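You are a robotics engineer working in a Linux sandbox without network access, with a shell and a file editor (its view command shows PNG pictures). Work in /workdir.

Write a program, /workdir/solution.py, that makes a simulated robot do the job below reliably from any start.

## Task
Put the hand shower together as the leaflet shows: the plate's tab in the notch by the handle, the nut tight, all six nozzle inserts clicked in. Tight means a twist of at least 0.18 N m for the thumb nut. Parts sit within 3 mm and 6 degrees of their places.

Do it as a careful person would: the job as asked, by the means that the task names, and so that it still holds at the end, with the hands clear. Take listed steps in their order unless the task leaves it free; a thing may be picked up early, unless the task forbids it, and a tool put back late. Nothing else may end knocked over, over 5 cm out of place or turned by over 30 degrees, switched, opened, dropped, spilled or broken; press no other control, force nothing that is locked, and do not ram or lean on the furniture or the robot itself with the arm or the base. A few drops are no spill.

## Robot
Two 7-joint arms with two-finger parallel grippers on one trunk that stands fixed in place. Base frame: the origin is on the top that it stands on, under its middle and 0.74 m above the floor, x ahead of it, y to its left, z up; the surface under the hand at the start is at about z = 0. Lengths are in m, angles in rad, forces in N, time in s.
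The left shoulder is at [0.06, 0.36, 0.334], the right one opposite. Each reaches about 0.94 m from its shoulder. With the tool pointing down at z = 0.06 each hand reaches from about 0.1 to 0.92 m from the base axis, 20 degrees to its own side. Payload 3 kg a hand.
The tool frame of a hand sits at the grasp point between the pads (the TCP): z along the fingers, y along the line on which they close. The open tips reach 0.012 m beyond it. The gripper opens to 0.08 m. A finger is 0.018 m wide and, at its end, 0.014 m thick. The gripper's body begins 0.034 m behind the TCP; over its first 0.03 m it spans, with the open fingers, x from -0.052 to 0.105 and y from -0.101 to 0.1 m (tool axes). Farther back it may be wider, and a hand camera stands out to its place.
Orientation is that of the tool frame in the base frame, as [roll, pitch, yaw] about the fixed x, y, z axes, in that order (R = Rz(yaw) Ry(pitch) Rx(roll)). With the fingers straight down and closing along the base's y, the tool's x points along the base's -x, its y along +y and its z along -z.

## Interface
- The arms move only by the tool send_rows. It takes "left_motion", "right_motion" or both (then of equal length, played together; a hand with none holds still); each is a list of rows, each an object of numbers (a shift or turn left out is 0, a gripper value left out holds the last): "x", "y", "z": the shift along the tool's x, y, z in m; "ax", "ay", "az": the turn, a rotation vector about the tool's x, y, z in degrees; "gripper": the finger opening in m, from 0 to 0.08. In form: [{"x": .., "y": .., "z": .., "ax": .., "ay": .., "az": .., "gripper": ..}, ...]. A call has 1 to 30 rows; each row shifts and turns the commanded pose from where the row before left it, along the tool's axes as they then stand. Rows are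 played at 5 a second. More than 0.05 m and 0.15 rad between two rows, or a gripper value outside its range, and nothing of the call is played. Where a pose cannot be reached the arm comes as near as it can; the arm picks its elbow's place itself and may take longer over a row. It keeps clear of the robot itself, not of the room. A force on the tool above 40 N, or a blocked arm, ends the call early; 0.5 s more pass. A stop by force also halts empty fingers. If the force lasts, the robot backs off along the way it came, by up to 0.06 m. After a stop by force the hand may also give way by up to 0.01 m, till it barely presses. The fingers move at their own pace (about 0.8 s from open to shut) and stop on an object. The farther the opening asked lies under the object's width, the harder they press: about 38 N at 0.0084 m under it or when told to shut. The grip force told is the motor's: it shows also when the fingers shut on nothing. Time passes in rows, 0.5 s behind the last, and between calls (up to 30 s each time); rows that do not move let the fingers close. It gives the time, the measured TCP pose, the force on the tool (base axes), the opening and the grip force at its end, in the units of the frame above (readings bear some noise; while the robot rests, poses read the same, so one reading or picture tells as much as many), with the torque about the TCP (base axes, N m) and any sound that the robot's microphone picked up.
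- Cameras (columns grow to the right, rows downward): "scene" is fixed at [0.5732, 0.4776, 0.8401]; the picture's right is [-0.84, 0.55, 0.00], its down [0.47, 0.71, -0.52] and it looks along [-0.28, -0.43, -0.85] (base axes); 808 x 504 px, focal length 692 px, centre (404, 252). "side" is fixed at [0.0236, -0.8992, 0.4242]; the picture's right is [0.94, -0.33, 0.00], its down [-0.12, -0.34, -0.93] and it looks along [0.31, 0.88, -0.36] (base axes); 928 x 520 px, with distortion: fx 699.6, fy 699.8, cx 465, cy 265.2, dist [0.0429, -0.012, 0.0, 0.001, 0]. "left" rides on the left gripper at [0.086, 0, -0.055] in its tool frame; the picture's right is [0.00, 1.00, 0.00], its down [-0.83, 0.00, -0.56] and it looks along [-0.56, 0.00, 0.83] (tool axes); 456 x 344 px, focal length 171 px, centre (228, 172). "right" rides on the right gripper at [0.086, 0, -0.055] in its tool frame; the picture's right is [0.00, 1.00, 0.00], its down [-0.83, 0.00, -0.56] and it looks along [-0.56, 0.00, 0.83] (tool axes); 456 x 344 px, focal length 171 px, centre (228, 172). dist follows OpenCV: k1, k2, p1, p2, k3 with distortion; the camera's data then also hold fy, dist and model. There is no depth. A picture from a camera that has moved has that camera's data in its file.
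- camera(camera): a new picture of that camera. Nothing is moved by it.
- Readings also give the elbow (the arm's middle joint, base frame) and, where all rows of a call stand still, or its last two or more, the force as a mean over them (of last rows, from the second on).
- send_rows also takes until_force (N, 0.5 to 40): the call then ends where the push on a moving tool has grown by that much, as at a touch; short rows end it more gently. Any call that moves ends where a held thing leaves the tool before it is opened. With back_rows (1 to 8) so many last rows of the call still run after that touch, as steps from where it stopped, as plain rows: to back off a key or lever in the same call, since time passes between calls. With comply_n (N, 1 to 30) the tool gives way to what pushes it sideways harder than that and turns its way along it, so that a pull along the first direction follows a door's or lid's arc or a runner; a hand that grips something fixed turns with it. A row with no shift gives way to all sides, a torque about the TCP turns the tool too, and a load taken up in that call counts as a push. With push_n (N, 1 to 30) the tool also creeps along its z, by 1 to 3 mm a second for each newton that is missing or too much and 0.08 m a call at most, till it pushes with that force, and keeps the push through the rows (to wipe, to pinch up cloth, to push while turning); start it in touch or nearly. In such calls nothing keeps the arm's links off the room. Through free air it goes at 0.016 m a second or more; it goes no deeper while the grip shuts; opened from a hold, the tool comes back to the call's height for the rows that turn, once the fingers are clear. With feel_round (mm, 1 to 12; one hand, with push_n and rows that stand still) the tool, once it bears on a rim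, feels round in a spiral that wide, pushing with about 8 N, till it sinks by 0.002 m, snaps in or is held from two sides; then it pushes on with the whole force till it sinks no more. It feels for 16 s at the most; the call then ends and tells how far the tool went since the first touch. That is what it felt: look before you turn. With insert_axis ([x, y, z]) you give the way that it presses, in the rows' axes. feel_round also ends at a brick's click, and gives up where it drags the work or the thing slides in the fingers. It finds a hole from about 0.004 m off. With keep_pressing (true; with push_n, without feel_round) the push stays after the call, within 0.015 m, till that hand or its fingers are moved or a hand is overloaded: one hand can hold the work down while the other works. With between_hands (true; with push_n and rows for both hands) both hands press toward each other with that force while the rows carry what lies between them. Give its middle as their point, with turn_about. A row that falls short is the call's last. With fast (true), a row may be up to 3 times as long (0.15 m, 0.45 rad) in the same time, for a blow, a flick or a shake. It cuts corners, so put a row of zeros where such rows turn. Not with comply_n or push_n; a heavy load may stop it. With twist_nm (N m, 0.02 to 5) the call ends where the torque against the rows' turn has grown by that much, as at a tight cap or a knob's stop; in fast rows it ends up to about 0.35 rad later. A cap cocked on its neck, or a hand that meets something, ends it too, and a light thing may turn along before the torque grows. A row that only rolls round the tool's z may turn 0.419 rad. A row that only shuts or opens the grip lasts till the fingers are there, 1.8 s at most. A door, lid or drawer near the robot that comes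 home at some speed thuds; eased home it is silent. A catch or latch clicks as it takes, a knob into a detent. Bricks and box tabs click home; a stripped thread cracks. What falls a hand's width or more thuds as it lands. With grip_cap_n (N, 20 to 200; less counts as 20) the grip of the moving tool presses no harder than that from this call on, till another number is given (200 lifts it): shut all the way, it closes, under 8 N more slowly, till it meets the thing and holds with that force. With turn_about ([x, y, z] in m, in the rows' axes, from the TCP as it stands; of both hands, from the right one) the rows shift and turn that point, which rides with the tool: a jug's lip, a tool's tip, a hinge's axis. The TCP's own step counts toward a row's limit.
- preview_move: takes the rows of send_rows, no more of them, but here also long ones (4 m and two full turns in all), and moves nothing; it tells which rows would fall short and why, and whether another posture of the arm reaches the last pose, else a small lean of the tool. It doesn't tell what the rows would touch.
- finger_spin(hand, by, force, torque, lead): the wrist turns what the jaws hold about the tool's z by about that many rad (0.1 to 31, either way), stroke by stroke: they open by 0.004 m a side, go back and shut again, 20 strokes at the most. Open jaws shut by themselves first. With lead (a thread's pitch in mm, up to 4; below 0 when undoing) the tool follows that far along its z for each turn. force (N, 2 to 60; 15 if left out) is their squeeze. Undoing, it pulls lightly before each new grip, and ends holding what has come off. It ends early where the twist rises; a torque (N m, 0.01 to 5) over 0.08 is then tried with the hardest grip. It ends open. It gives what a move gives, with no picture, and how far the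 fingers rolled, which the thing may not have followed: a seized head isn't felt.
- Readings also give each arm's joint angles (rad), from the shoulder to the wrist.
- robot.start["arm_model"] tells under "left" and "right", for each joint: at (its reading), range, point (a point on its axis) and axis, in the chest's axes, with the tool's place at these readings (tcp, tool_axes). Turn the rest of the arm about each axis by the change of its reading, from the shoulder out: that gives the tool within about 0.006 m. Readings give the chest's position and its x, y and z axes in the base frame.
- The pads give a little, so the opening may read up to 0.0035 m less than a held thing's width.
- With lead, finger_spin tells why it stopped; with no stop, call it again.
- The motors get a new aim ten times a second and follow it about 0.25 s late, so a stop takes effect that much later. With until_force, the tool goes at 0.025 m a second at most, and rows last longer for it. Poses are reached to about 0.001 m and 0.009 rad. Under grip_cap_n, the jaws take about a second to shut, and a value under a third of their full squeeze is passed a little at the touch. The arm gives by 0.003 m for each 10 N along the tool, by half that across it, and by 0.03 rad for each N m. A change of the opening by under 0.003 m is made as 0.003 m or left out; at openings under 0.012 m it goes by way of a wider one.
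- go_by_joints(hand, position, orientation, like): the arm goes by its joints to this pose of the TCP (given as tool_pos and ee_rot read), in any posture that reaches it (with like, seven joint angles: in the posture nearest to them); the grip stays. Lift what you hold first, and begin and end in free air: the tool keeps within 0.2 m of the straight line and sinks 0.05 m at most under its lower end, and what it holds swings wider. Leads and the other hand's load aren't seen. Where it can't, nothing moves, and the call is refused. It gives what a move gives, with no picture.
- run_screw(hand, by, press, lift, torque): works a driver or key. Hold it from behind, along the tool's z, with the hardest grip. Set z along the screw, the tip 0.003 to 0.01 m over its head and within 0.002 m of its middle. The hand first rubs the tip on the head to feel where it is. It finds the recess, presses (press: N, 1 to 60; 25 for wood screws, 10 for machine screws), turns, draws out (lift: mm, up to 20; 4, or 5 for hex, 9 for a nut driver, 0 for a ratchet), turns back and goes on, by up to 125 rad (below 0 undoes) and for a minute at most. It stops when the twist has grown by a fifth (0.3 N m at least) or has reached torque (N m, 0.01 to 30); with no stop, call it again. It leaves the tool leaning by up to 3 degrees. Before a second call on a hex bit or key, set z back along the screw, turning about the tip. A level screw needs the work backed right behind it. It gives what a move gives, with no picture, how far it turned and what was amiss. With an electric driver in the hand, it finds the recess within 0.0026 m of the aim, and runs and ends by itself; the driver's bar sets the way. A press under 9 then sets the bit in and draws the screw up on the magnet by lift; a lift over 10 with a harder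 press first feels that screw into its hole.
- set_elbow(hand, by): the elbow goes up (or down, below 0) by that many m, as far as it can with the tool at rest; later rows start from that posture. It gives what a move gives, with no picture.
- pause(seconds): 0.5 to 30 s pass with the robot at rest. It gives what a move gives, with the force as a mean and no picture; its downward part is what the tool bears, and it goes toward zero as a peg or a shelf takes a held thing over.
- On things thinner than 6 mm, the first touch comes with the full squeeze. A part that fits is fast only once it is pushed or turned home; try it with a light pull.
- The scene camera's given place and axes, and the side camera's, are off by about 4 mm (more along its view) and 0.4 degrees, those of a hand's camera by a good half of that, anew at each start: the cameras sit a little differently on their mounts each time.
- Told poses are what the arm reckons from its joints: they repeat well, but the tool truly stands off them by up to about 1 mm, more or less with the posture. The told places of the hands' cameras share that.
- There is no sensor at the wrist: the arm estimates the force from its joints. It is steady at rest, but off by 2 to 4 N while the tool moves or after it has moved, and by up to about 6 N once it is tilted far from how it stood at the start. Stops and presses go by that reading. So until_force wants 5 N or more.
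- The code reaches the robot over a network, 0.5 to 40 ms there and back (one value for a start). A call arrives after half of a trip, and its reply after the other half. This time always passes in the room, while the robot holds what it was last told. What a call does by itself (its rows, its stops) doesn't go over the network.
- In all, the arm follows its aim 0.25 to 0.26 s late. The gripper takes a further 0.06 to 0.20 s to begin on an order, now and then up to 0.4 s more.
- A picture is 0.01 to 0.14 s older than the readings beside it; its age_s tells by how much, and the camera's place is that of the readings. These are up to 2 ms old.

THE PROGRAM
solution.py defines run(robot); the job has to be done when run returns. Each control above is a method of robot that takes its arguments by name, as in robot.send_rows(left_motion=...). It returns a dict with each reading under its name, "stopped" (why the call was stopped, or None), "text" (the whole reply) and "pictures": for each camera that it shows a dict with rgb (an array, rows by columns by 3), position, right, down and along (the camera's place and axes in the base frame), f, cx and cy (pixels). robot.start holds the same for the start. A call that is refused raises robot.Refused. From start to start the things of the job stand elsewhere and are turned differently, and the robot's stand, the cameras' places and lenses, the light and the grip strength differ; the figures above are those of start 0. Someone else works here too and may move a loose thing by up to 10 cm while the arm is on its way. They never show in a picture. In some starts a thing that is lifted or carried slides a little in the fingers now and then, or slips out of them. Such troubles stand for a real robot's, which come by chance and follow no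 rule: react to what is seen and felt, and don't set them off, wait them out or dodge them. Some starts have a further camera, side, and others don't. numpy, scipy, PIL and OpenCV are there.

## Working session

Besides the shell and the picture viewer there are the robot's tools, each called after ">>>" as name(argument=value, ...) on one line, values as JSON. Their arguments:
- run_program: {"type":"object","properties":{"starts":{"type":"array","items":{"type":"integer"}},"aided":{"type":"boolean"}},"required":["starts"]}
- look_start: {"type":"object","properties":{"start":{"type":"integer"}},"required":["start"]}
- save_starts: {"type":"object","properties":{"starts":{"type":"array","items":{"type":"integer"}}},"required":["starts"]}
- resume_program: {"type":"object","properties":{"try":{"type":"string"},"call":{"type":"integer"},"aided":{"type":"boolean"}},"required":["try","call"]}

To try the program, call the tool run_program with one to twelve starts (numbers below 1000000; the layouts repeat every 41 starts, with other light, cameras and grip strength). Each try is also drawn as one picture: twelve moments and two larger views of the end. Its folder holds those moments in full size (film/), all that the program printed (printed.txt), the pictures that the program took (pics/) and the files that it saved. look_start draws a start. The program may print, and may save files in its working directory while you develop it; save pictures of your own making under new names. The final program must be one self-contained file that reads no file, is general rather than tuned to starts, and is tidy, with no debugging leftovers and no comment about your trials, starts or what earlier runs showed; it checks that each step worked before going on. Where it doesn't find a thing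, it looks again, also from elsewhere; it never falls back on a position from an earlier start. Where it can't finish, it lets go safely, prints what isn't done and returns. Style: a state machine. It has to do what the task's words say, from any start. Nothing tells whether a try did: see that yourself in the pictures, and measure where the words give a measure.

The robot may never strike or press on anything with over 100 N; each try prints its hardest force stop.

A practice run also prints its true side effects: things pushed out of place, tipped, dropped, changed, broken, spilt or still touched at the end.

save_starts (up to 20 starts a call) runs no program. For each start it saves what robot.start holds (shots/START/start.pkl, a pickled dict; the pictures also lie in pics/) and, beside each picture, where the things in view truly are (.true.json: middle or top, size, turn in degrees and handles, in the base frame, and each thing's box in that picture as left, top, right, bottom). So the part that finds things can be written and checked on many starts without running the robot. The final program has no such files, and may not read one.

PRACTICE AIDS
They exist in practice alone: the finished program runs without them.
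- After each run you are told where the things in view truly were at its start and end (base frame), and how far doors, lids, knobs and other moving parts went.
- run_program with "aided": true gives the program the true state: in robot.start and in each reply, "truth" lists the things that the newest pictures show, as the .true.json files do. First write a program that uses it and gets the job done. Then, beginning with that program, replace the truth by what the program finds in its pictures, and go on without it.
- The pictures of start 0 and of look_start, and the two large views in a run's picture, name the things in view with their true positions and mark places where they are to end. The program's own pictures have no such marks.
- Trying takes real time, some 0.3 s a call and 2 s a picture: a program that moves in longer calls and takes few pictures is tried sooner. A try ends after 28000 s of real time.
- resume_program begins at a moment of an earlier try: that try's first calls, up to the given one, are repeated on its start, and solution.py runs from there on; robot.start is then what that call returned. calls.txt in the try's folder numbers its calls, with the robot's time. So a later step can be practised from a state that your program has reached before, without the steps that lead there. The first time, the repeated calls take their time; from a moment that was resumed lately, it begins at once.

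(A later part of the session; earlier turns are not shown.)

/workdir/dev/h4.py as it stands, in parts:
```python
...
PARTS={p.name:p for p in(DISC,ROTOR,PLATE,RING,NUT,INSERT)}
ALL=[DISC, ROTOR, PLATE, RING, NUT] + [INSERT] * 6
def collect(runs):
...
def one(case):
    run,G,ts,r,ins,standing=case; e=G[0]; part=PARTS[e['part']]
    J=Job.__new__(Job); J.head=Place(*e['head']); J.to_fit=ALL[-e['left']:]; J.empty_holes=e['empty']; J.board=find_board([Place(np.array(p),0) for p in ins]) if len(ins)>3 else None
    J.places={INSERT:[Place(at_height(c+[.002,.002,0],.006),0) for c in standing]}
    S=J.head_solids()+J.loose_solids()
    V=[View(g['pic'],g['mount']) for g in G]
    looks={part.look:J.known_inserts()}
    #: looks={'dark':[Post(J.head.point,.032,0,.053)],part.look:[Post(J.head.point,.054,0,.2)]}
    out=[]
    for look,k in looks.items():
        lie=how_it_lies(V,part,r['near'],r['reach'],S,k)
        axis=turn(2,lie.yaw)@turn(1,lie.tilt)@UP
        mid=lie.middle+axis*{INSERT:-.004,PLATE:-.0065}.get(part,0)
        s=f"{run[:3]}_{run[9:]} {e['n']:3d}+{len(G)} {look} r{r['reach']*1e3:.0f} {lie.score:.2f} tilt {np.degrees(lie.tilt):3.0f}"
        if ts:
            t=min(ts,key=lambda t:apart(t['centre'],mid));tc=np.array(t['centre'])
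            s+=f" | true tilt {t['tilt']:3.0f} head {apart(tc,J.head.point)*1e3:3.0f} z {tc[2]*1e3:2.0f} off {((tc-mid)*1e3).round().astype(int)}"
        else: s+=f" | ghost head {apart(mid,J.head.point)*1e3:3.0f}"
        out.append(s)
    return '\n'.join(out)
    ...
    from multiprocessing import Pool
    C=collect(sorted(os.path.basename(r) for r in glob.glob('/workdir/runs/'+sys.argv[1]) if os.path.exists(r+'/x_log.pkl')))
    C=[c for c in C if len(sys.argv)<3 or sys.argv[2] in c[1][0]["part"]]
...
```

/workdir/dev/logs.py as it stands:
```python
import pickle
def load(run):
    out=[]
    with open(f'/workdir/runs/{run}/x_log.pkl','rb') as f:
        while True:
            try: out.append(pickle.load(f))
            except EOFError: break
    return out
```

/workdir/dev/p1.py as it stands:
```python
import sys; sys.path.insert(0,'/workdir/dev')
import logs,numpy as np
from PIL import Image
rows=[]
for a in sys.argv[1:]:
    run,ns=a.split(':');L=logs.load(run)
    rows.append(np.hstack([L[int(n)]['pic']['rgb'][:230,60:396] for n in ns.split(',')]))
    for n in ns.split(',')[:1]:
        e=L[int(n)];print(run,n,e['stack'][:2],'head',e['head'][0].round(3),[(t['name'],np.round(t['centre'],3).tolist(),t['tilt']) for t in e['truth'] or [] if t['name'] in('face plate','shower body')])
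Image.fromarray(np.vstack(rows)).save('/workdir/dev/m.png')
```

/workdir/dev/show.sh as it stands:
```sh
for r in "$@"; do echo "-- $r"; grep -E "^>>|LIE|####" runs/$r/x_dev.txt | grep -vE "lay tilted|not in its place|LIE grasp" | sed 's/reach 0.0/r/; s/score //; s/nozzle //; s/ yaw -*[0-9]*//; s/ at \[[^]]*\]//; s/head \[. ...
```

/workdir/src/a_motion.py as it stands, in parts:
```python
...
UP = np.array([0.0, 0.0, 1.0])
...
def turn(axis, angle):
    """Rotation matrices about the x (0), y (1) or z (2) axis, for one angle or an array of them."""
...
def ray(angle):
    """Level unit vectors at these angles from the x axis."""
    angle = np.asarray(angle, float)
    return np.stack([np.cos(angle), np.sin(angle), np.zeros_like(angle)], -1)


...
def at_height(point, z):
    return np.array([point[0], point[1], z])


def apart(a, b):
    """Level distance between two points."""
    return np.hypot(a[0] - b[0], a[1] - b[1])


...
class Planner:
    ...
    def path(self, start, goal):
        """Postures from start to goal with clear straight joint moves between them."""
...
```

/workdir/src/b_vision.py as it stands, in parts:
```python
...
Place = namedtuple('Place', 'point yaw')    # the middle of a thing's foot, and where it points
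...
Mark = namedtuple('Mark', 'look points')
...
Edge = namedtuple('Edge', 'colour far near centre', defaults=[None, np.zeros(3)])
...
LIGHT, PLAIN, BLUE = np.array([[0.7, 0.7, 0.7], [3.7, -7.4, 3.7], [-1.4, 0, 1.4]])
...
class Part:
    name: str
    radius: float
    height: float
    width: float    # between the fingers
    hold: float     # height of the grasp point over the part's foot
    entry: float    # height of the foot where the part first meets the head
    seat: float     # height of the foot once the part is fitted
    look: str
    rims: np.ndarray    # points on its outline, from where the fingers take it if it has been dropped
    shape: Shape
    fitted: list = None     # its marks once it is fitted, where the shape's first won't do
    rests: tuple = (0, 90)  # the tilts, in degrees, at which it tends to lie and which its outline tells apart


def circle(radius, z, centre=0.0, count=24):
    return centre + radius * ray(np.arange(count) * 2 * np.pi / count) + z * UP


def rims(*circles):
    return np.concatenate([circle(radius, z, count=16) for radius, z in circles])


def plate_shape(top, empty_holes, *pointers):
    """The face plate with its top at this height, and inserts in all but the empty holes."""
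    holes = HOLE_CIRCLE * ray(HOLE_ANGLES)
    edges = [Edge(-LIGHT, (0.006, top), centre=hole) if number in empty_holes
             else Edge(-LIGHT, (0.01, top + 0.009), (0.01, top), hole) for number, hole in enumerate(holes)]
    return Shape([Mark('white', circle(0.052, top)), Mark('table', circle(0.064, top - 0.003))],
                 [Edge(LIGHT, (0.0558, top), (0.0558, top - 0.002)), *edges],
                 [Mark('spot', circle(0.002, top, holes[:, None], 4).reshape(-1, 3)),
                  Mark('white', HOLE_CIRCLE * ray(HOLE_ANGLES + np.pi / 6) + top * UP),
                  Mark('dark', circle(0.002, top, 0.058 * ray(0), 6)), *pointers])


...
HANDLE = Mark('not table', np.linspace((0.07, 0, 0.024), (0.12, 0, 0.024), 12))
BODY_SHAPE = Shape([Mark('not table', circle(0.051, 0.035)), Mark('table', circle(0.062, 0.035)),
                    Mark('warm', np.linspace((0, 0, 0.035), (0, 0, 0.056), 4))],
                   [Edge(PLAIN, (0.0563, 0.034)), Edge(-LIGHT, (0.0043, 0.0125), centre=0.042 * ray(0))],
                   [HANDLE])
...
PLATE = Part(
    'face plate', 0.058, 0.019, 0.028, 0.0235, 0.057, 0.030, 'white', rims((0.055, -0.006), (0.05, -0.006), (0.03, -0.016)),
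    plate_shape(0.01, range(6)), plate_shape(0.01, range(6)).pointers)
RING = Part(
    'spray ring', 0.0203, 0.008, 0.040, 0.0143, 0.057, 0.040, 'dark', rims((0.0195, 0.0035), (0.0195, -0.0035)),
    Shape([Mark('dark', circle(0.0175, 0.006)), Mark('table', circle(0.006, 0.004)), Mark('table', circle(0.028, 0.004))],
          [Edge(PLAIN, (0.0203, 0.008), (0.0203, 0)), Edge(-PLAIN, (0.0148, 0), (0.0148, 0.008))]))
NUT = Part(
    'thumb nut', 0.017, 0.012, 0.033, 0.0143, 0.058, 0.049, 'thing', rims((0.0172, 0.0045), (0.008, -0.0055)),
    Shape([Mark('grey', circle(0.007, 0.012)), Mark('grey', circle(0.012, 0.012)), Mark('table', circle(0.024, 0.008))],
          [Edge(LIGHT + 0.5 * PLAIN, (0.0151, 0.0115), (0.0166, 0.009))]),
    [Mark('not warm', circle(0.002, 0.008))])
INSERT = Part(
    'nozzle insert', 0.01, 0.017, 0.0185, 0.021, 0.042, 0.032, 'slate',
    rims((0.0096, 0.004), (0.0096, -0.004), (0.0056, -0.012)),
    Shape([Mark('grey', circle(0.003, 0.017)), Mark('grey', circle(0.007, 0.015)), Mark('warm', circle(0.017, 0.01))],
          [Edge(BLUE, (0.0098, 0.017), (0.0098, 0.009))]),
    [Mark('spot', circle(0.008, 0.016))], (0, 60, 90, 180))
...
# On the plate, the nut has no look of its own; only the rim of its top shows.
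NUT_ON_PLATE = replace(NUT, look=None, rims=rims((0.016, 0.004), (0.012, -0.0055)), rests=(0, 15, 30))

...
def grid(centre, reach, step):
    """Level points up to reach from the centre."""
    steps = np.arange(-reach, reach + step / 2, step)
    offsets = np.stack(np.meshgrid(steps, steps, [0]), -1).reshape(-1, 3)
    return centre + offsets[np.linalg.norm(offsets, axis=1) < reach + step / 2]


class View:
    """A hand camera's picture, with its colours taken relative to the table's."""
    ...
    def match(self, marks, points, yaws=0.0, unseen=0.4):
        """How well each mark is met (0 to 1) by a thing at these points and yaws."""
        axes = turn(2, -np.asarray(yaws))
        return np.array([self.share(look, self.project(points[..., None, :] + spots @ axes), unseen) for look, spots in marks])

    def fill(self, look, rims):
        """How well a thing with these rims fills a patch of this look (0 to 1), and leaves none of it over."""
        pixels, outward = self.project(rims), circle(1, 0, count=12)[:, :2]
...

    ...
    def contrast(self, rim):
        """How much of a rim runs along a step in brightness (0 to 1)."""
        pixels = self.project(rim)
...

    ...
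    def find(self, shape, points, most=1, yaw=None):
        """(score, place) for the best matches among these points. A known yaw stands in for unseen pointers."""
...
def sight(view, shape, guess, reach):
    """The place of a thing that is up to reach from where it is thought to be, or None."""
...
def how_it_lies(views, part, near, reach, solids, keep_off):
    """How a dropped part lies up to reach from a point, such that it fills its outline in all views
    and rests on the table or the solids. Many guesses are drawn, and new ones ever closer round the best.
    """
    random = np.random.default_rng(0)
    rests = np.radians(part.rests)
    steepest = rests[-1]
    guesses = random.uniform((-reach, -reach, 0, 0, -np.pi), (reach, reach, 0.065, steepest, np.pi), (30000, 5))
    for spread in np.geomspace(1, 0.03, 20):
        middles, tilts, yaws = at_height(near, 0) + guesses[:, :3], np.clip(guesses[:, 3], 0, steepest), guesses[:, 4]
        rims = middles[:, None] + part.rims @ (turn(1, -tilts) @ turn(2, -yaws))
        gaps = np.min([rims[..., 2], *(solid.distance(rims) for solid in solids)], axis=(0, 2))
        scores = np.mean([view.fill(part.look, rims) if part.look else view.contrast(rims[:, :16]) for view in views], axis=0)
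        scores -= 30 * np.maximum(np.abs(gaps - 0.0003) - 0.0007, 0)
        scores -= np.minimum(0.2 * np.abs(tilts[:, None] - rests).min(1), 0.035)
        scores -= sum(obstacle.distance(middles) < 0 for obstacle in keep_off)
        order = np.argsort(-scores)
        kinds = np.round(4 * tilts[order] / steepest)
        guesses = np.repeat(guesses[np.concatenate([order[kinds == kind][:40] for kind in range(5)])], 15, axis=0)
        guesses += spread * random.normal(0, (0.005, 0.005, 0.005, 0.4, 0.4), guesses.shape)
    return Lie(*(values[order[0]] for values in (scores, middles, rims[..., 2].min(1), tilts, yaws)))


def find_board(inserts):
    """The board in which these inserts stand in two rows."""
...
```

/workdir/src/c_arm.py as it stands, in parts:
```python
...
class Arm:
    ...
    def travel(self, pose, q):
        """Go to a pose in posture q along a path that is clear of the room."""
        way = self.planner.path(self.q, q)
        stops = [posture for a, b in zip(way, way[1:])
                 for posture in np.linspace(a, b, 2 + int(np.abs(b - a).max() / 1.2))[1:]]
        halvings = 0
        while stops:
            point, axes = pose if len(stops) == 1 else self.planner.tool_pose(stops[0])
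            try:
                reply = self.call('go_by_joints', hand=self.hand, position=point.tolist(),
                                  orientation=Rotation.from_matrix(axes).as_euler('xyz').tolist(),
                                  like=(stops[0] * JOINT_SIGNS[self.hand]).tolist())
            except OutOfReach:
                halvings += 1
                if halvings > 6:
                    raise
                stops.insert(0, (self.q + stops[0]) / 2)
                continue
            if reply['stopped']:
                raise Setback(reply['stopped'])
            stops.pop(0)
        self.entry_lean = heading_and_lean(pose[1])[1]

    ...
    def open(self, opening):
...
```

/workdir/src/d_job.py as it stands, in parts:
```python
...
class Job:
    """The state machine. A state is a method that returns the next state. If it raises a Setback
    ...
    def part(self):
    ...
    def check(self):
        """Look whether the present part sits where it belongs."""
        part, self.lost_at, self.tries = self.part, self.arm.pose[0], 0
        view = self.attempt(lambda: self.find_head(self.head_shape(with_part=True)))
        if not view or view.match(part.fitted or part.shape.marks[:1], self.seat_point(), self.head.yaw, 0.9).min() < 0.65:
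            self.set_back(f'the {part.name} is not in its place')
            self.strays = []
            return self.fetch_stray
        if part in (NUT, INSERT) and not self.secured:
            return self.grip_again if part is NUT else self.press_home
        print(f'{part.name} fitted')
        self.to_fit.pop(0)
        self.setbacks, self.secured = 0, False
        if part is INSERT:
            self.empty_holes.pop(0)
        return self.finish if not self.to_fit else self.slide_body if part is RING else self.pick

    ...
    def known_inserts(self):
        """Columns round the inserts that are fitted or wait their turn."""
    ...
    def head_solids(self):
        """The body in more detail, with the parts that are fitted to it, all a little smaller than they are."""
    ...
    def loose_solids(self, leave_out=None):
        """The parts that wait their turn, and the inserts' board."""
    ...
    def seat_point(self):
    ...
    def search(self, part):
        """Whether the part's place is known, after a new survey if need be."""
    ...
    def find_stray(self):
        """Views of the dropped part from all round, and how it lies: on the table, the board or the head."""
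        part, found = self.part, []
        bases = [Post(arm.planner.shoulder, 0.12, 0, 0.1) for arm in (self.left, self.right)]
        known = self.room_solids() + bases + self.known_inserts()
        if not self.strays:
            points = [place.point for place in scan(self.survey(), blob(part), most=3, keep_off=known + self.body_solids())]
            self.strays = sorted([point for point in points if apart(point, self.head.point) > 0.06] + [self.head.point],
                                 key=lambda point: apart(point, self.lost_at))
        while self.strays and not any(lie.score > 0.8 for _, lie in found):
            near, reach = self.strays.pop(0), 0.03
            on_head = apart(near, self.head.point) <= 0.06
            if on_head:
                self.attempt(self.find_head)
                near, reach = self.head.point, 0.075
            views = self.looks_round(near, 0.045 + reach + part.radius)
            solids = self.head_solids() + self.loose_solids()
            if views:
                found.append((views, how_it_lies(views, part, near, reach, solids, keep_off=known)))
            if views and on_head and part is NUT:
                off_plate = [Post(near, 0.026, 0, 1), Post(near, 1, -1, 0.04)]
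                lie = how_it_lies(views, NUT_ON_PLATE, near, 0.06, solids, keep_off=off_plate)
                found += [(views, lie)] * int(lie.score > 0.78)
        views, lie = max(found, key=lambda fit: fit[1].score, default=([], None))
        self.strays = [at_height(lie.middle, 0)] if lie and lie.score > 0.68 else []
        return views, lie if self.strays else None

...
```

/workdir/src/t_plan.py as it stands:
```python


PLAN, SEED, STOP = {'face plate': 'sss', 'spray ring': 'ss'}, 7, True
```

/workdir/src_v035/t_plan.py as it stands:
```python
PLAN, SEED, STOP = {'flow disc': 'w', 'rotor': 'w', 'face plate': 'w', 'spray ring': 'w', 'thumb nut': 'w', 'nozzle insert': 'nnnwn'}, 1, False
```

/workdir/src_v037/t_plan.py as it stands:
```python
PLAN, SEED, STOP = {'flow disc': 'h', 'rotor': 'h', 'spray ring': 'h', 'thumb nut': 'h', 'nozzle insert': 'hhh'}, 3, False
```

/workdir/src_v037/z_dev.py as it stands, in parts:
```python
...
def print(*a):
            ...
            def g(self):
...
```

```bash
cd /workdir; N=300 bash dev/show.sh 040_start5 | tail -n +4 | head -40 | cut -c1-110; N=300 bash dev/show.sh 040_start14 | grep -v LIE | cut -c1-100;  N=300 bash dev/show.sh 040_start22 | grep -v LIE | cut -c1-100| head -40
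```

```text
#### drop s of face plate 
>> the shower head is not in sight
 LIE 41+3 white r75 0.77 tilt 52 | true off [10 13 1] tilt 23 h 15
>> fetch_stray: the fingers do not get round the face plate
>> the shower head is not in sight
 LIE 59+3 white r75 0.83 tilt 54 | true off [-10 0 -2] tilt 23 h 43
>> fetch_stray: the fingers do not get round the face plate
>> the shower head is not in sight
 LIE 71+3 white r75 0.81 tilt 56 | true off [-10 0 -3] tilt 23 h 43
>> fetch_stray: the fingers do not get round the face plate
>> the shower head is not in sight
 LIE 83+3 white r75 0.81 tilt 56 | true off [-7 0 -2] tilt 23 h 42
>> fetch_stray: no grip on the face plate: 0.025 apart
 LIE 99+2 white r3 0.85 tilt 55 | true off [ 3 9 -3] tilt 23 h 275
>> fetch_stray: the fingers do not get round the face plate
 LIE 101+3 white r3 0.81 tilt 55 | true off [ 1 -7 -3] tilt 23 h 271
>> set_down_stray: the face plate left the fingers
 LIE 112+4 white r3 0.90 tilt 2 | true off [ 1 -1 -7] tilt 0 h 598
>> Not done: face plate, spray ring, thumb nut, insert, nozzle insert, nozzle insert, nozzle insert, nozzle in
-- 040_start14
>> put_on_stud: the flow disc left the fingers
>> flow disc fitted
>> rotor fitted
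#### drop s of face plate 
>> the shower head is not in sight
>> fetch_stray: no grip on the face plate: 0.000 apart
>> fetch_stray: the fingers do not get round the face plate
>> the shower head is not in sight
>> fetch_stray: the fingers do not get round the face plate
>> the shower head is not in sight
#### drop s of face plate 
#### drop s of face plate 
>> fetch_stray: no grip on the face plate: 0.000 apart
>> face plate fitted
#### drop s of spray ring 
>> pick: the spray ring is no longer there
#### drop s of spray ring 
>> spray ring fitted
-- 040_start22
>> pick: no grip on the flow disc: 0.000 apart
>> pick: the flow disc is no longer there
>> flow disc fitted
>> rotor fitted
#### drop s of face plate 
#### drop s of face plate 
>> the shower head is not in sight
#### drop s of face plate 
>> fetch_stray: no grip on the face plate: 0.000 apart
>> set_down_stray: the face plate left the fingers
>> fetch_stray: no grip on the face plate: 0.008 apart
>> fetch_stray: no grip on the face plate: 0.000 apart
>> fetch_stray: the fingers do not get round the face plate
>> fetch_stray: no grip on the face plate: 0.000 apart
>> face plate fitted
#### drop s of spray ring 
>> spray ring fitted
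>> lift_out: the right arm finds no way there
>> screw_down: the thumb nut is not between the fingers
>> fetch_stray: no grip on the thumb nut: 0.000 apart
>> fetch_stray: no grip on the thumb nut: 0.040 apart
>> fetch_stray: no grip on the thumb nut: 0.007 apart
>> fetch_stray: no grip on the thumb nut: 0.000 apart
>> fetch_stray: no grip on the thumb nut: 0.000 apart
>> fetch_stray: no grip on the thumb nut: 0.000 apart
>> thumb nut fitted
>> insert fitted
>> The hand shower is put together.
```

```bash
cd /workdir; sed -n '/drop s of spray ring/,$p' runs/040_start22/x_dev.txt | grep -E "look|CHECK|==|>>|LIE" | sed 's/  */ /g' | cut -c1-130 | head -32; python3 - <<'E'
import sys; sys.path.insert(0,'dev')
import logs,numpy as np
L=logs.load('040_start22');last=None
for e in L:
    for t in e['truth'] or []:
        if t['name']=='spray ring':
            k=(tuple(np.round(t['centre'],2)),round(t['tilt']/5)*5)
            if k!=last: print(e['n'],e['part'],np.round(t['centre'],3),t['tilt'],e['head'][0].round(3))
            last=k
E
```

```text
== put_on_stud spray ring t=1123.9 cpu=103 turns=0.00
== check spray ring t=1123.9 cpu=103 turns=0.00
 look 215 ['find_head', '<lambda>'] t=1125.0
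 CHECK spray ring [0.77]
>> spray ring fitted
== slide_body thumb nut t=1125.0 cpu=103 turns=0.00
 look 216 ['find_head', 'slide_body'] t=1125.9
 look 217 ['slide_body', 'g'] t=1127.8
== calibrate_right thumb nut t=1142.9 cpu=103 turns=0.00
 look 218 ['find_head', 'calibrate_right'] t=1148.3
 look 219 ['calibrate', 'calibrate_right'] t=1150.5
 look 220 ['calibrate', 'calibrate_right'] t=1156.6
 look 221 ['calibrate', 'calibrate_right'] t=1162.7
 look 222 ['calibrate', 'calibrate_right'] t=1164.5
== pick thumb nut t=1164.5 cpu=104 turns=0.00
== fetch_nut thumb nut t=1164.5 cpu=104 turns=0.00
 look 223 ['looks_at', 'survey'] t=1165.7
 look 224 ['looks_at', 'survey'] t=1167.5
 look 225 ['looks_at', 'survey'] t=1169.2
 look 226 ['looks_at', 'survey'] t=1173.3
 look 227 ['looks_at', 'survey'] t=1179.8
== lift_out thumb nut t=1179.8 cpu=106 turns=0.00
>> lift_out: the right arm finds no way there
== lift_out thumb nut t=1190.4 cpu=107 turns=0.00
 look 228 ['take', 'lift_out'] t=1191.9
== set_down thumb nut t=1199.7 cpu=107 turns=0.00
== pick thumb nut t=1216.9 cpu=107 turns=0.00
== hold_handle thumb nut t=1216.9 cpu=107 turns=0.00
 look 229 ['find_head', 'hold_handle'] t=1219.0
== pick thumb nut t=1231.3 cpu=108 turns=0.00
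 look 230 ['take', 'pick'] t=1236.4
== put_on_stud thumb nut t=1244.7 cpu=108 turns=0.00Traceback (most recent call last):
  File "<stdin>", line 8, in <module>
TypeError: 'NoneType' object is not subscriptable
```

```bash
cd /workdir; python3 - <<'E'
import sys; sys.path.insert(0,'dev')
import logs,numpy as np
L=logs.load('040_start22');last=None
for e in L[200:]:
    for t in e['truth'] or []:
        if t['name']=='spray ring':
            k=(tuple(np.round(t['centre'],2)),round(t['tilt']/5)*5)
            if k!=last: print(e['n'],e['part'],np.round(t['centre'],3),t['tilt'],e['head'][0].round(3))
            last=k
E
grep -h "CHECK spray ring" runs/0[23]*/x_dev.txt | sed 's/.*\[//;s/\]//' | sort -n | uniq -c | tr '\n' ';' | sed 's/  */ /g'; python3 dev/p1.py 040_start22:215,217,218 040_start22:231,233,234 040_start5:41,59,99
```

```text
200 face plate [0.296 0.161 0.004] 0 [ 0.195 -0.116  0.   ]
215 spray ring [ 0.199 -0.113  0.05 ] 17 [ 0.196 -0.119  0.   ]
218 thumb nut [0.301 0.113 0.05 ] 18 [0.3  0.11 0.  ]
233 thumb nut [0.308 0.1   0.05 ] 18 [0.297 0.104 0.   ]
244 thumb nut [0.298 0.085 0.049] 16 [0.298 0.104 0.   ]
249 thumb nut [0.299 0.086 0.049] 15 [0.289 0.108 0.   ]
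254 thumb nut [ 0.35  -0.594  0.321] 87 [0.289 0.109 0.   ]
255 thumb nut [ 0.349 -0.592  0.321] 79 [0.29  0.109 0.   ]
256 thumb nut [ 0.349 -0.593  0.32 ] 83 [0.29  0.109 0.   ]
258 thumb nut [ 0.349 -0.592  0.32 ] 78 [0.29  0.109 0.   ]
260 thumb nut [ 0.349 -0.592  0.32 ] 77 [0.29  0.108 0.   ]
261 thumb nut [ 0.35  -0.594  0.32 ] 84 [0.29  0.108 0.   ]
263 thumb nut [ 0.349 -0.593  0.32 ] 80 [0.29  0.108 0.   ]
264 thumb nut [ 0.338 -0.699  0.004] 0 [0.29  0.108 0.   ]
 5 0.; 1 0.02; 1 0.33; 1 0.36; 1 0.54; 35 1.;040_start22 215 ['find_head', '<lambda>'] head [ 0.196 -0.119  0.   ] [('shower body', [0.19, -0.191, 0.028], 0), ('face plate', [0.196, -0.122, 0.04], 0)]
040_start22 231 ['line_up', 'line_up'] head [0.297 0.104 0.   ] [('shower body', [0.271, 0.036, 0.028], 0), ('face plate', [0.296, 0.101, 0.04], 0)]
040_start5 41 ['looks_at', 'looks_round'] head [ 0.231 -0.236  0.   ] [('shower body', [0.235, -0.309, 0.028], 0), ('face plate', [0.217, -0.23, 0.057], 23)]
```

View /workdir/dev/m.png

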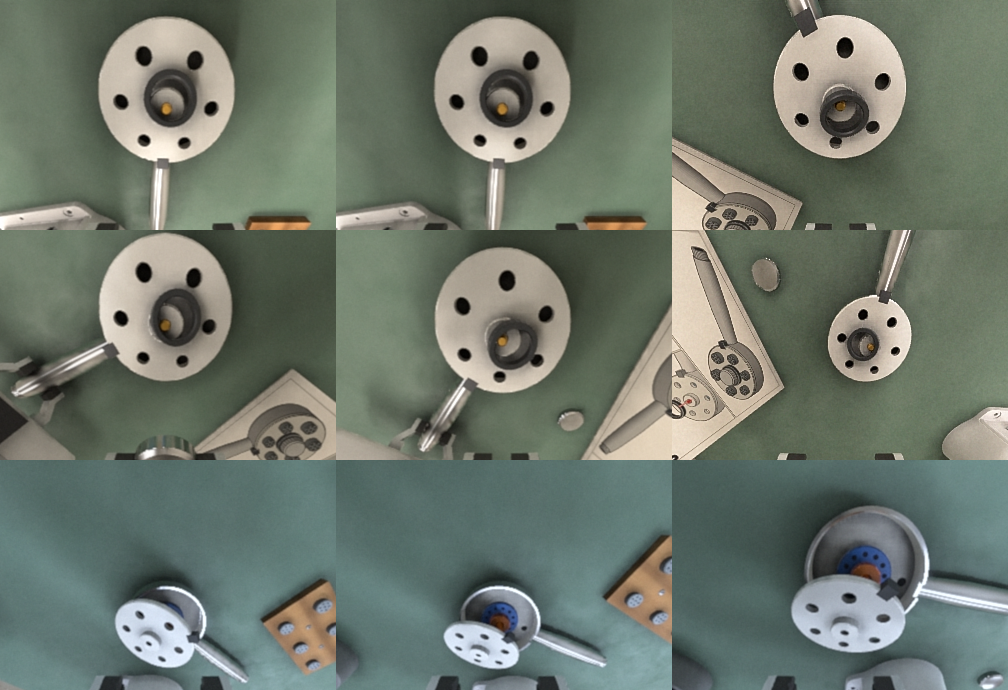

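```bash
cd /workdir; for p in "flow disc" rotor "face plate" "spray ring" "thumb nut" "nozzle insert"; do echo -n "$p: "; grep -h "CHECK $p" runs/0[34]*/x_dev.txt | sed 's/.*\[//;s/\]//' | awk '{m=1; for(i=1;i<=NF;i++) if($i<m)m=$i; printf "%.2f\n", m}' | sort -n | uniq -c | awk '$2>0.4{printf "%sx%s ", $2,$1}'; echo; done
cd dev; cat > k12.py <<'E'
from h4 import *
real=View.fill
def one(case):
    run,G,ts,r,ins,standing=case; e=G[0]
    J=Job.__new__(Job); J.head=Place(*e['head']); J.to_fit=ALL[2:]; J.empty_holes=e['empty'];J.board=None;J.places={INSERT:[]}
    b=[t for g in G for t in g['truth'] if t['name']=='shower body']
    if b: y=np.radians(b[0]['yaw']); J.head=Place(at_height(b[0]['centre']-.073*ray(y),0),y)
    V=[View(g['pic'],g['mount']) for g in G]
    s=f"{run[:3]}_{run[9:]} {e['n']:3d}+{len(G)} "
    t=ts[0] if ts else None
    s+=f"tilt {t['tilt']:3.0f} h {apart(t['centre'],J.head.point)*1e3:3.0f} z {t['centre'][2]*1e3:2.0f}" if t else 'ghost'
    for w,rests in VAR:
        View.fill=lambda v,l,rims:(1-w)*real(v,l,rims)+(w*v.contrast(rims[:,:16]) if w else 0)
        lie=how_it_lies(V,replace(PLATE,rests=rests),r['near'],r['reach'],J.head_solids(),[])
        mid=lie.middle-.0065*(turn(2,lie.yaw)@turn(1,lie.tilt)@UP)
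        s+=f" | {lie.score:.2f} {np.degrees(lie.tilt):2.0f}"
        if t: s+=f" d{np.linalg.norm(t['centre']+.0035*ray(np.radians(t['yaw']))*-1-mid)*1e3:3.0f}"
    return s
from multiprocessing import Pool
VAR=eval(sys.argv[1])
if os.path.exists('/tmp/pc.pkl'): C=pickle.load(open('/tmp/pc.pkl','rb'))
else:
    C=collect(sorted(os.path.basename(r) for r in glob.glob('/workdir/runs/0[34]*') if os.path.exists(r+'/x_log.pkl') and r[-12:]>'037'))
    C=[c for c in C if c[1][0]['part']=='face plate' and c[2] and c[2][0]['tilt']>3]
    pickle.dump(C,open('/tmp/pc.pkl','wb'))
print(len(C))
with Pool(2) as P:
    for r in P.imap(one,C[::2]): print(r,flush=True)
E
timeout 560 python3 k12.py "[(0,(0,90)),(0,(0,20,40)),(.5,(0,20,40))]"
```

```text
flow disc: 1.00x39 
rotor: 0.99x1 1.00x34 
face plate: 0.46x1 0.58x1 0.91x1 1.00x27 
spray ring: 0.54x1 0.58x1 0.77x1 1.00x25 
thumb nut: 1.00x17 
nozzle insert: 0.60x1 0.75x1 0.81x1 0.87x1 0.88x1 0.90x2 0.91x1 0.92x1 0.93x2 0.94x1 0.95x3 0.96x4 0.97x3 0.98x5 0.99x8 1.00x74 
8
039_5 106+4 tilt  23 h  44 z 45 | 0.75 17 d  4 | 0.77 18 d  6 | 0.84 19 d  4
039_5 121+4 tilt  23 h  43 z 45 | 0.72  0 d 13 | 0.73 18 d 16 | 0.82 19 d  2
040_5  41+3 tilt  23 h  15 z 57 | 0.77 53 d  9 | 0.77 19 d 11 | 0.81 19 d 11
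040_5  99+2 tilt  23 h  42 z 46 | 0.85 56 d  5 | 0.80 20 d  2 | 0.89 21 d  3
```

```bash
cd /workdir/dev; sed -i "s/r\[-12:\]>'037'/os.path.basename(r)>'037'/; s/C\[::2\]/C[:36]/" k12.py; rm /tmp/pc.pkl; timeout 575 python3 k12.py "[(0,(0,90)),(.5,(0,22,40))]"
```

```text
31
037_49 104+4 tilt  23 h  83 z 29 | 0.78 20 d  2 | 0.87 22 d  1
037_49 116+4 tilt  23 h  83 z 29 | 0.78 18 d  3 | 0.89 20 d  2
037_49 128+4 tilt  22 h  90 z 28 | 0.75 32 d  6 | 0.77 16 d  5
037_49 140+4 tilt  17 h 109 z 24 | 0.75  0 d  4 | 0.82 10 d  2
038_12  22+4 tilt  18 h 112 z 26 | 0.75  0 d  8 | 0.80 22 d  5
038_46  22+3 tilt   8 h 113 z 32 | 0.77  0 d  4 | 0.81  3 d  3
038_49  32+4 tilt  21 h  95 z 28 | 0.74 17 d 10 | 0.78 13 d  5
039_14 116+4 tilt  23 h  43 z 46 | 0.79 19 d  3 | 0.89 20 d  3
039_22 113+4 tilt  23 h  43 z 45 | 0.73 21 d  3 | 0.82 19 d  3
039_22 117+4 tilt  23 h  43 z 45 | 0.73  0 d  4 | 0.83 22 d  3
039_31  90+4 tilt   9 h  36 z 43 | 0.75 46 d 11 | 0.83  8 d  2
039_5 106+4 tilt  23 h  44 z 45 | 0.75 17 d  4 | 0.84 20 d  3
039_5 117+4 tilt  23 h  44 z 45 | 0.73 56 d 11 | 0.84 19 d  3
039_5 121+4 tilt  23 h  43 z 45 | 0.72  0 d 13 | 0.82 21 d  2
039_5 129+4 tilt  23 h  44 z 45 | 0.74 18 d  5 | 0.85 20 d  3
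040_14  55+4 tilt  23 h  42 z 46 | 0.79 19 d  2 | 0.91 20 d  2
040_14  59+2 tilt  23 h  42 z 46 | 0.83 61 d 18 | 0.90 20 d  2
040_14  85+4 tilt  23 h  43 z 46 | 0.79 20 d  1 | 0.90 19 d  3
040_14 144+4 tilt   8 h  41 z 42 | 0.78  0 d  4 | 0.89  5 d  1
040_14 148+2 tilt   8 h  41 z 42 | 0.81 61 d 14 | 0.90  6 d  2
040_22  30+4 tilt   8 h  36 z 43 | 0.79  9 d  1 | 0.88  7 d  2
040_22  34+4 tilt   8 h  36 z 43 | 0.72 54 d 13 | 0.82  7 d  2
040_22  75+4 tilt  23 h  43 z 45 | 0.79 18 d  3 | 0.89 20 d  3
040_22  79+4 tilt  23 h  43 z 45 | 0.73 54 d 16 | 0.82 20 d  2
040_22 110+4 tilt  23 h  48 z 43 | 0.72 38 d  9 | 0.85 20 d  1
040_22 183+4 tilt   4 h 310 z 30 | 0.75 46 d 16 | 0.73 21 d 10
040_22 195+4 tilt   4 h 313 z 29 | 0.71 17 d 11 | 0.71 15 d 12
040_5  41+3 tilt  23 h  15 z 57 | 0.77 53 d  9 | 0.81 23 d 10
040_5  59+3 tilt  23 h  41 z 46 | 0.83 52 d 18 | 0.90 21 d  3
040_5  99+2 tilt  23 h  42 z 46 | 0.85 56 d  5 | 0.89 22 d  3
040_5 101+3 tilt  23 h  42 z 46 | 0.81 55 d 11 | 0.88 22 d  3
```

```bash
cd /workdir/dev; cat > k13.py <<'E'
from h4 import *
real=View.fill
def one(case):
    run,G,ts,r,ins,standing=case; e=G[0]; part=PARTS[e['part']]
    J=Job.__new__(Job); J.head=Place(*e['head']); J.to_fit=ALL[-e['left']:]; J.empty_holes=e['empty']; J.board=find_board([Place(np.array(p),0) for p in ins]) if len(ins)>3 else None
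    J.places={INSERT:[Place(at_height(c+[.002,.002,0],.006),0) for c in standing]}
    S=J.head_solids()+J.loose_solids()
    V=[View(g['pic'],g['mount']) for g in G];out=[]
    for w in (0,.35):
        View.fill=lambda v,l,rims:(1-w)*real(v,l,rims)+(w*v.contrast(rims[:,:16]) if w else 0)
        lie=how_it_lies(V,part,r['near'],r['reach'],S,J.known_inserts())
        mid=lie.middle+{INSERT:-.004,PLATE:-.0065}.get(part,0)*(turn(2,lie.yaw)@turn(1,lie.tilt)@UP)
        if ts:
            t=min(ts,key=lambda t:apart(t['centre'],mid)); f=(lambda x:x) if part is INSERT else (lambda x:min(x,180-x))
            out+=[lie.score,np.linalg.norm(t['centre']-mid)*1e3,abs(f(t['tilt'])-np.degrees(lie.tilt))]
        else: out+=[lie.score,np.nan,np.nan]
    return part.name,run,e['n'],r['reach'],out
from multiprocessing import Pool
C=collect(sorted(os.path.basename(r) for r in glob.glob('/workdir/runs/0[34]*') if os.path.exists(r+'/x_log.pkl') and os.path.basename(r)>'036'))
print(len(C),flush=True)
with Pool(2) as P: R=P.map(one,C,1)
pickle.dump(R,open('/tmp/k13.pkl','wb'))
for name in PARTS:
    X=np.array([r[4] for r in R if r[0]==name]);g=np.isnan(X[:,1]);T=X[~g]
    print(name,len(T),'real',g.sum(),'ghost')
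    for k in(0,3):
        print('   score min/10%/med',np.percentile(T[:,k],[0,10,50]),'err med/80/95',np.percentile(T[:,k+1],[50,80,95]).round(1),'tilt',np.percentile(T[:,k+2],[50,80,95]).round(),'ghost top',np.sort(X[g,k])[-4:])
E
timeout 3000 python3 k13.py > /tmp/k13.txt 2>&1; cat /tmp/k13.txt
```

```text
Still running in the background as job /tmp/bash_jobs.1000/8cacfd1ce6fb (pid 10249).
```

```bash
cat /tmp/k13.txt
```

```text
252
flow disc 22 real 0 ghost
   score min/10%/med [0.76 0.79 0.89] err med/80/95 [1.  1.4 2.1] tilt [0. 3. 4.] ghost top []
   score min/10%/med [0.72 0.74 0.84] err med/80/95 [0.9 1.4 1.7] tilt [0. 2. 4.] ghost top []
rotor 24 real 9 ghost
   score min/10%/med [0.72 0.79 0.87] err med/80/95 [1.2 2.2 3.9] tilt [ 0. 65. 68.] ghost top [0.57 0.57 0.58 0.59]
   score min/10%/med [0.7  0.8  0.85] err med/80/95 [1.2 1.7 2.7] tilt [ 0. 67. 68.] ghost top [0.61 0.62 0.63 0.64]
face plate 53 real 24 ghost
   score min/10%/med [0.69 0.72 0.8 ] err med/80/95 [ 4.6 11.6 17.1] tilt [ 4. 26. 35.] ghost top [0.75 0.76 0.79 0.8 ]
   score min/10%/med [0.63 0.67 0.84] err med/80/95 [ 4.4  8.1 24.7] tilt [ 3.  6. 21.] ghost top [0.8  0.81 0.82 0.84]
spray ring 10 real 2 ghost
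   score min/10%/med [0.75 0.77 0.83] err med/80/95 [1.3 1.8 2.3] tilt [ 0.  4. 12.] ghost top [0.62 0.66]
   score min/10%/med [0.81 0.82 0.84] err med/80/95 [1.2 1.7 2.1] tilt [ 0.  2. 12.] ghost top [0.57 0.64]
thumb nut 36 real 19 ghost
   score min/10%/med [0.66 0.67 0.7 ] err med/80/95 [24.8 66.2 71.9] tilt [70. 73. 90.] ghost top [0.73 0.78 0.78 0.78]
   score min/10%/med [0.68 0.68 0.7 ] err med/80/95 [21.6 38.6 48.7] tilt [36. 70. 72.] ghost top [0.72 0.72 0.73 0.74]
nozzle insert 29 real 24 ghost
   score min/10%/med [0.62 0.7  0.88] err med/80/95 [1.3 2.5 4.5] tilt [  0.  25. 119.] ghost top [0.65 0.65 0.65 0.67]
   score min/10%/med [0.68 0.75 0.86] err med/80/95 [1.2 2.  4.1] tilt [ 0.  0. 67.] ghost top [0.64 0.67 0.67 0.69]
```

```bash
cd /workdir; python3 - <<'E'
p='src/b_vision.py';s=open(p).read()
s=s.replace("""    rests: tuple = (0, 90)  # the tilts, in degrees, at which it tends to lie and which its outline tells apart
""","""    rests: tuple = (0, 90)  # the tilts, in degrees, at which it tends to lie and which its outline tells apart
    by_rim: float = 0.0     # how far it is told by the contrast along its first rim, rather than by its look
""")
s=s.replace("plate_shape(0.01, range(6)), plate_shape(0.01, range(6)).pointers)","plate_shape(0.01, range(6)), plate_shape(0.01, range(6)).pointers, (0, 22, 40), 0.5)")
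s=s.replace("replace(NUT, look=None, rims=rims((0.016, 0.004), (0.012, -0.0055)), rests=(0, 15, 30))","replace(NUT, rims=rims((0.016, 0.004), (0.012, -0.0055)), rests=(0, 15, 30), by_rim=1.0)")
s=s.replace("""        scores = np.mean([view.fill(part.look, rims) if part.look else view.contrast(rims[:, :16]) for view in views], axis=0)
""","""        scores = (1 - part.by_rim) * np.mean([view.fill(part.look, rims) for view in views], axis=0)
        scores += part.by_rim and part.by_rim * np.mean([view.contrast(rims[:, :16]) for view in views], axis=0)
""")
open(p,'w').write(s)
E
cd dev; cat > k14.py <<'E'
from h4 import *
def one(case):
    run,G,ts,r,ins,standing=case; e=G[0]
    J=Job.__new__(Job); J.head=Place(*e['head']); J.to_fit=ALL[2:]; J.empty_holes=e['empty'];J.board=None;J.places={INSERT:[]}
    b=[t for g in G for t in g['truth'] if t['name']=='shower body']
    if b: y=np.radians(b[0]['yaw']); J.head=Place(at_height(b[0]['centre']-.073*ray(y),0),y)
    V=[View(g['pic'],g['mount']) for g in G]
    s=f"{run[:3]}_{run[9:]} {e['n']:3d}+{len(G)} "
    t=[t for g in G for t in g['truth'] if t['name']=='face plate' and apart(t['centre'],r['near'])<.1]; t=t and t[0]
    s+=f"tilt {t['tilt']:3.0f} h {apart(t['centre'],J.head.point)*1e3:3.0f}" if t else 'ghost'
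    for R in VAR:
        lie=how_it_lies(V,replace(PLATE,rims=rims(*R)),r['near'],r['reach'],J.head_solids(),[])
        mid=lie.middle-.0065*(turn(2,lie.yaw)@turn(1,lie.tilt)@UP)
        s+=f" | {lie.score:.2f} {np.degrees(lie.tilt):2.0f}"
        s+=f" d{np.linalg.norm(t['centre']+.0035*ray(np.radians(t['yaw']))*-1-mid)*1e3:3.0f}" if t else f" h{apart(mid,J.head.point)*1e3:3.0f}"
    return s
from multiprocessing import Pool
VAR=[((0.055, -0.006), (0.05, -0.006), (0.03, -0.016)),((0.055, -0.006), (0.022, -0.006), (0.03, -0.016)),((0.055, -0.006), (0.024, -0.006),(0.012, 0.003), (0.03, -0.016))]
C=collect(sorted(os.path.basename(r) for r in glob.glob('/workdir/runs/0[34]*') if os.path.exists(r+'/x_log.pkl') and os.path.basename(r)>'037'))
C=[c for c in C if c[1][0]['part']=='rotor' and c[3]['reach']>.05][::2][:7]+pickle.load(open('/tmp/pc.pkl','rb'))[::3]
with Pool(2) as P:
    for r in P.imap(one,C): print(r,flush=True)
E
timeout 570 python3 k14.py
```

```text
037_46  32+3 ghost | 0.83  2 h  1 | 0.78  2 h  1 | 0.77  2 h  1
037_48  29+4 ghost | 0.80  0 h  3 | 0.75  0 h  3 | 0.73  0 h  3
037_49  34+4 ghost | 0.79  0 h  2 | 0.75  0 h  2 | 0.74  0 h  2
039_14  54+4 ghost | 0.81  2 h  0 | 0.78  0 h  1 | 0.76  1 h  0
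039_14  67+4 ghost | 0.81  0 h  2 | 0.77  0 h  2 | 0.76  0 h  2
039_31  37+4 ghost | 0.81  0 h  1 | 0.77  0 h  1 | 0.75  0 h  1
037_49 104+4 tilt  23 h  83 | 0.87 22 d  1 | 0.88 21 d  1 | 0.88 22 d  1
037_49 140+4 tilt  17 h 109 | 0.82 10 d  2 | 0.82 10 d  2 | 0.83 10 d  1
038_49  32+4 tilt  21 h  95 | 0.78 13 d  5 | 0.79 17 d  6 | 0.79 14 d  5
039_22 117+4 tilt  23 h  43 | 0.83 22 d  3 | 0.83 21 d  2 | 0.84 19 d  3
039_5 117+4 tilt  23 h  44 | 0.84 19 d  3 | 0.84 19 d  4 | 0.85 19 d  3
040_14  55+4 tilt  23 h  42 | 0.91 20 d  2 | 0.90 20 d  2 | 0.91 19 d  2
040_14 144+4 tilt   8 h  41 | 0.89  5 d  1 | 0.89  4 d  2 | 0.89  5 d  2
040_22  34+4 tilt   8 h  36 | 0.82  7 d  2 | 0.83  8 d  1 | 0.84  8 d  2
040_22 110+4 tilt  23 h  48 | 0.85 20 d  1 | 0.86 20 d  1 | 0.87 22 d  1
040_5  41+3 tilt  23 h  15 | 0.81 23 d 10 | 0.83 19 d  8 | 0.81 22 d 11
040_5 101+3 tilt  23 h  42 | 0.88 22 d  3 | 0.88 22 d  3 | 0.89 22 d  3
```

```bash
cd /workdir; python3 - <<'E'
import glob,re,collections,numpy as np
D=collections.defaultdict(list)
for f in glob.glob('runs/0[234]*/x_dev.txt'):
    part=seat=None
    for l in open(f):
        if l.startswith('== '): part=' '.join(l.split()[2:-3]);seat=None
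        elif l.strip().startswith('seat'): seat=float(re.findall(r'[-\d.]+',l)[2])
        elif seat and "until_force': 8" in l:
            z=float(re.search(r'\[(.*?)\]',l).group(1).split()[2]);D[part].append((z-seat)*1e3);seat=None
for p,v in D.items(): print(p,len(v),np.percentile(v,[0,50,90,97]).round(1),np.sort(v)[-5:].round(1))
E
cd dev; cat > k15.py <<'E'
from h4 import *
from multiprocessing import Pool
NEW=BODY_SHAPE._replace(marks=BODY_SHAPE.marks+[Mark('not warm',circle(.04,.0125))])
def one(run):
    L=logs.load(run);out=[]
    for e in L:
        if e['part']=='spray ring' and e['stack'][:2]==['find_head','<lambda>']:
            t=[t for t in e['truth'] or [] if t['name']=='spray ring' and apart(t['centre'],e['head'][0])<.03]
            v=View(e['pic'],e['mount']);h=sight(v,plate_shape(.04,range(6),HANDLE),Place(*e['head']),.015)
            if t and h: out.append(('ring',run,round(t[0]['centre'][2]*1e3),t[0]['tilt'],v.match([RING.shape.marks[0],Mark('not dark',circle(.0115,.009)),Mark('dark',circle(.019,.005)),Mark('not dark',circle(.025,.001))],at_height(h.point,.04),0,.9).round(2)))
    V=[View(e['pic'],e['mount']) for e in L[:4] if 'survey' in e['stack']]
    b=[t for e in L[:4] for t in e['truth'] or [] if t['name']=='shower body']
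    if V and b:
        true=b[0]['centre']-.073*ray(np.radians(b[0]['yaw']))
        for S in(BODY_SHAPE,NEW):
            F=[m for v in V for m in v.find(S,grid(at_height(v.picture['position'],0),.33,.003),3)]
            out.append(('old' if S is BODY_SHAPE else 'new',max([s for s,p in F if apart(p.point,true)<.02],default=0),max([s for s,p in F if apart(p.point,true)>.02],default=0)))
    return out
runs=sorted(os.path.basename(r) for r in glob.glob('/workdir/runs/0[34]*') if os.path.exists(r+'/x_log.pkl'))
with Pool(2) as P: R=sum(P.map(one,runs,1),[])
G=np.array([r[4] for r in R if r[0]=='ring' and r[2]<=44]);print(len(G),G.min(0))
for r in R:
    if r[0]=='ring' and r[2]>44:print(r)
for k in('old','new'):
    X=np.array([r[1:] for r in R if r[0]==k]);print(k,len(X),np.sort(X[:,0])[:4],np.sort(X[:,1])[-6:])
E
timeout 560 python3 k15.py
```

```text
flow disc 62 [-0.5  0.1 41.7 42.2] [41.8 42.1 42.2 42.3 42.6]
rotor 66 [-0.4  0.2 33.6 34.6] [33.9 34.2 34.6 35.5 35.9]
face plate 51 [-2.3  0.   0.2  1.5] [0.3 1.2 1.3 1.7 5.2]
spray ring 46 [-0.9  0.   0.4  4.9] [0.5 0.7 2.3 6.3 6.6]
thumb nut 39 [6.5 7.  7.4 8.4] [7.4 7.4 8.2 8.4 8.4]
nozzle insert 216 [-1.1  0.8  6.3  8.1] [16.9 19.7 20.4 20.5 20.7]
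25 [1.   1.   1.   0.91]
('ring', '039_start31', 53, 27, array([0.53, 0.6 , 0.45, 0.68], dtype=float32))
('ring', '040_start14', 50, 18, array([0.55, 0.33, 0.54, 0.62], dtype=float32))
('ring', '040_start22', 50, 17, array([0.76, 0.16, 0.69, 0.55], dtype=float32))
old 42 [0.   0.75 0.84 0.84] [0.65 0.65 0.66 0.67 0.67 0.68]
new 42 [0.   0.75 0.84 0.84] [0.   0.   0.   0.   0.   0.55]
```

```bash
cd /workdir; python3 - <<'E'
p='src/b_vision.py';s=open(p).read()
s=s.replace("""                    Mark('warm', np.linspace((0, 0, 0.035), (0, 0, 0.056), 4))],""","""                    Mark('warm', np.linspace((0, 0, 0.035), (0, 0, 0.056), 4)), Mark('not warm', circle(0.04, 0.0125))],""")
s=s.replace("""Edge(-PLAIN, (0.0148, 0), (0.0148, 0.008))]))""","""Edge(-PLAIN, (0.0148, 0), (0.0148, 0.008))]),
    [Mark('dark', circle(0.0175, 0.006)), Mark('not dark', circle(0.0115, 0.009))])""")
s=s.replace("""'white', rims((0.055, -0.006), (0.05, -0.006), (0.03, -0.016)),
    plate_shape""","""'white',
    rims((0.055, -0.006), (0.024, -0.006), (0.012, 0.003), (0.03, -0.016)),
    plate_shape""")
open(p,'w').write(s)
p='src/d_job.py';s=open(p).read()
s=s.replace("""        if not view or view.match(part.fitted or part.shape.marks[:1], self.seat_point(), self.head.yaw, 0.9).min() < 0.65:
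""","""        marks, enough = part.fitted or part.shape.marks[:1], 0.65 if part is INSERT else 0.8
        if not view or view.match(marks, self.seat_point(), self.head.yaw, 0.9).min() < enough:
""")
s=s.replace("""        self.strays = [at_height(lie.middle, 0)] if lie and lie.score > 0.68 else []
        return views, lie if self.strays else None""","""        self.strays = [at_height(lie.middle, 0)] if lie and lie.score > 0.8 else []
        return views, lie if lie and lie.score > 0.68 else None""")
open(p,'w').write(s)
import glob,re
for f in glob.glob('runs/0[234]*/x_dev.txt'):
    part=seat=None;L=open(f).read().split('\n')
    for i,l in enumerate(L):
        if l.startswith('== '): part=' '.join(l.split()[2:-3]);seat=None
        elif l.strip().startswith('seat'): seat=float(re.findall(r'[-\d.]+',l)[2])
        elif seat and "until_force': 8" in l:
            z=float(re.search(r'\[(.*?)\]',l).group(1).split()[2])
            if part in('face plate','spray ring') and z-seat>.004: print(f,*[x.strip()[:110] for x in L[i-1:i+5]],sep='\n  ')
            seat=None
E
```

```text
runs/024_start4/x_dev.txt
  in hand spray ring [ 0.5  0.6 -0.1] tilt 0 dyaw -0.0 w 0.0395
  note left send_rows {'until_force': 8} 115.5 [ 0.2545 -0.2616  0.0604] [-0.9, -1.0, 0.3] w 0.0395 ["stopped in
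  == check spray ring t=117.4 cpu=10 turns=0.00
  look 22 ['find_head', 'check'] t=118.6
  >> spray ring fitted
  == slide_body thumb nut t=118.6 cpu=10 turns=0.00
runs/024_start8/x_dev.txt
  in hand spray ring [ 0.6 -0.1  0.2] tilt 0 dyaw -0.0 w 0.0395
  note left send_rows {'until_force': 8} 114.0 [ 0.2804 -0.2387  0.0614] [-0.1, -0.2, -0.3] w 0.0395 ["stopped i
  == check spray ring t=115.8 cpu=10 turns=0.00
  look 22 ['find_head', 'check'] t=116.9
  >> spray ring fitted
  == slide_body thumb nut t=116.9 cpu=10 turns=0.00
runs/024_start6/x_dev.txt
  SLID face plate [-0.2 -0.5  5.3] tilt 1 dyaw 0.5 w 0.0279
  note left send_rows {'until_force': 8} 90.1 [ 0.2003 -0.185   0.0589] [0.1, 1.2, -0.4] w 0.0279 ["stopped in r
  == check face plate t=92.0 cpu=9 turns=0.00
  look 18 ['find_head', 'check'] t=93.2
  >> face plate fitted
  == pick spray ring t=93.2 cpu=9 turns=0.00
```

```bash
cd /workdir; printf "\n\nPLAN, SEED, STOP = {'face plate': 'ssh', 'spray ring': 'ss'}, 7, True\n" > src/t_plan.py; bash dev/mk.sh dev "t_plan.py t_stress.py"
```

```text
(no output)
```

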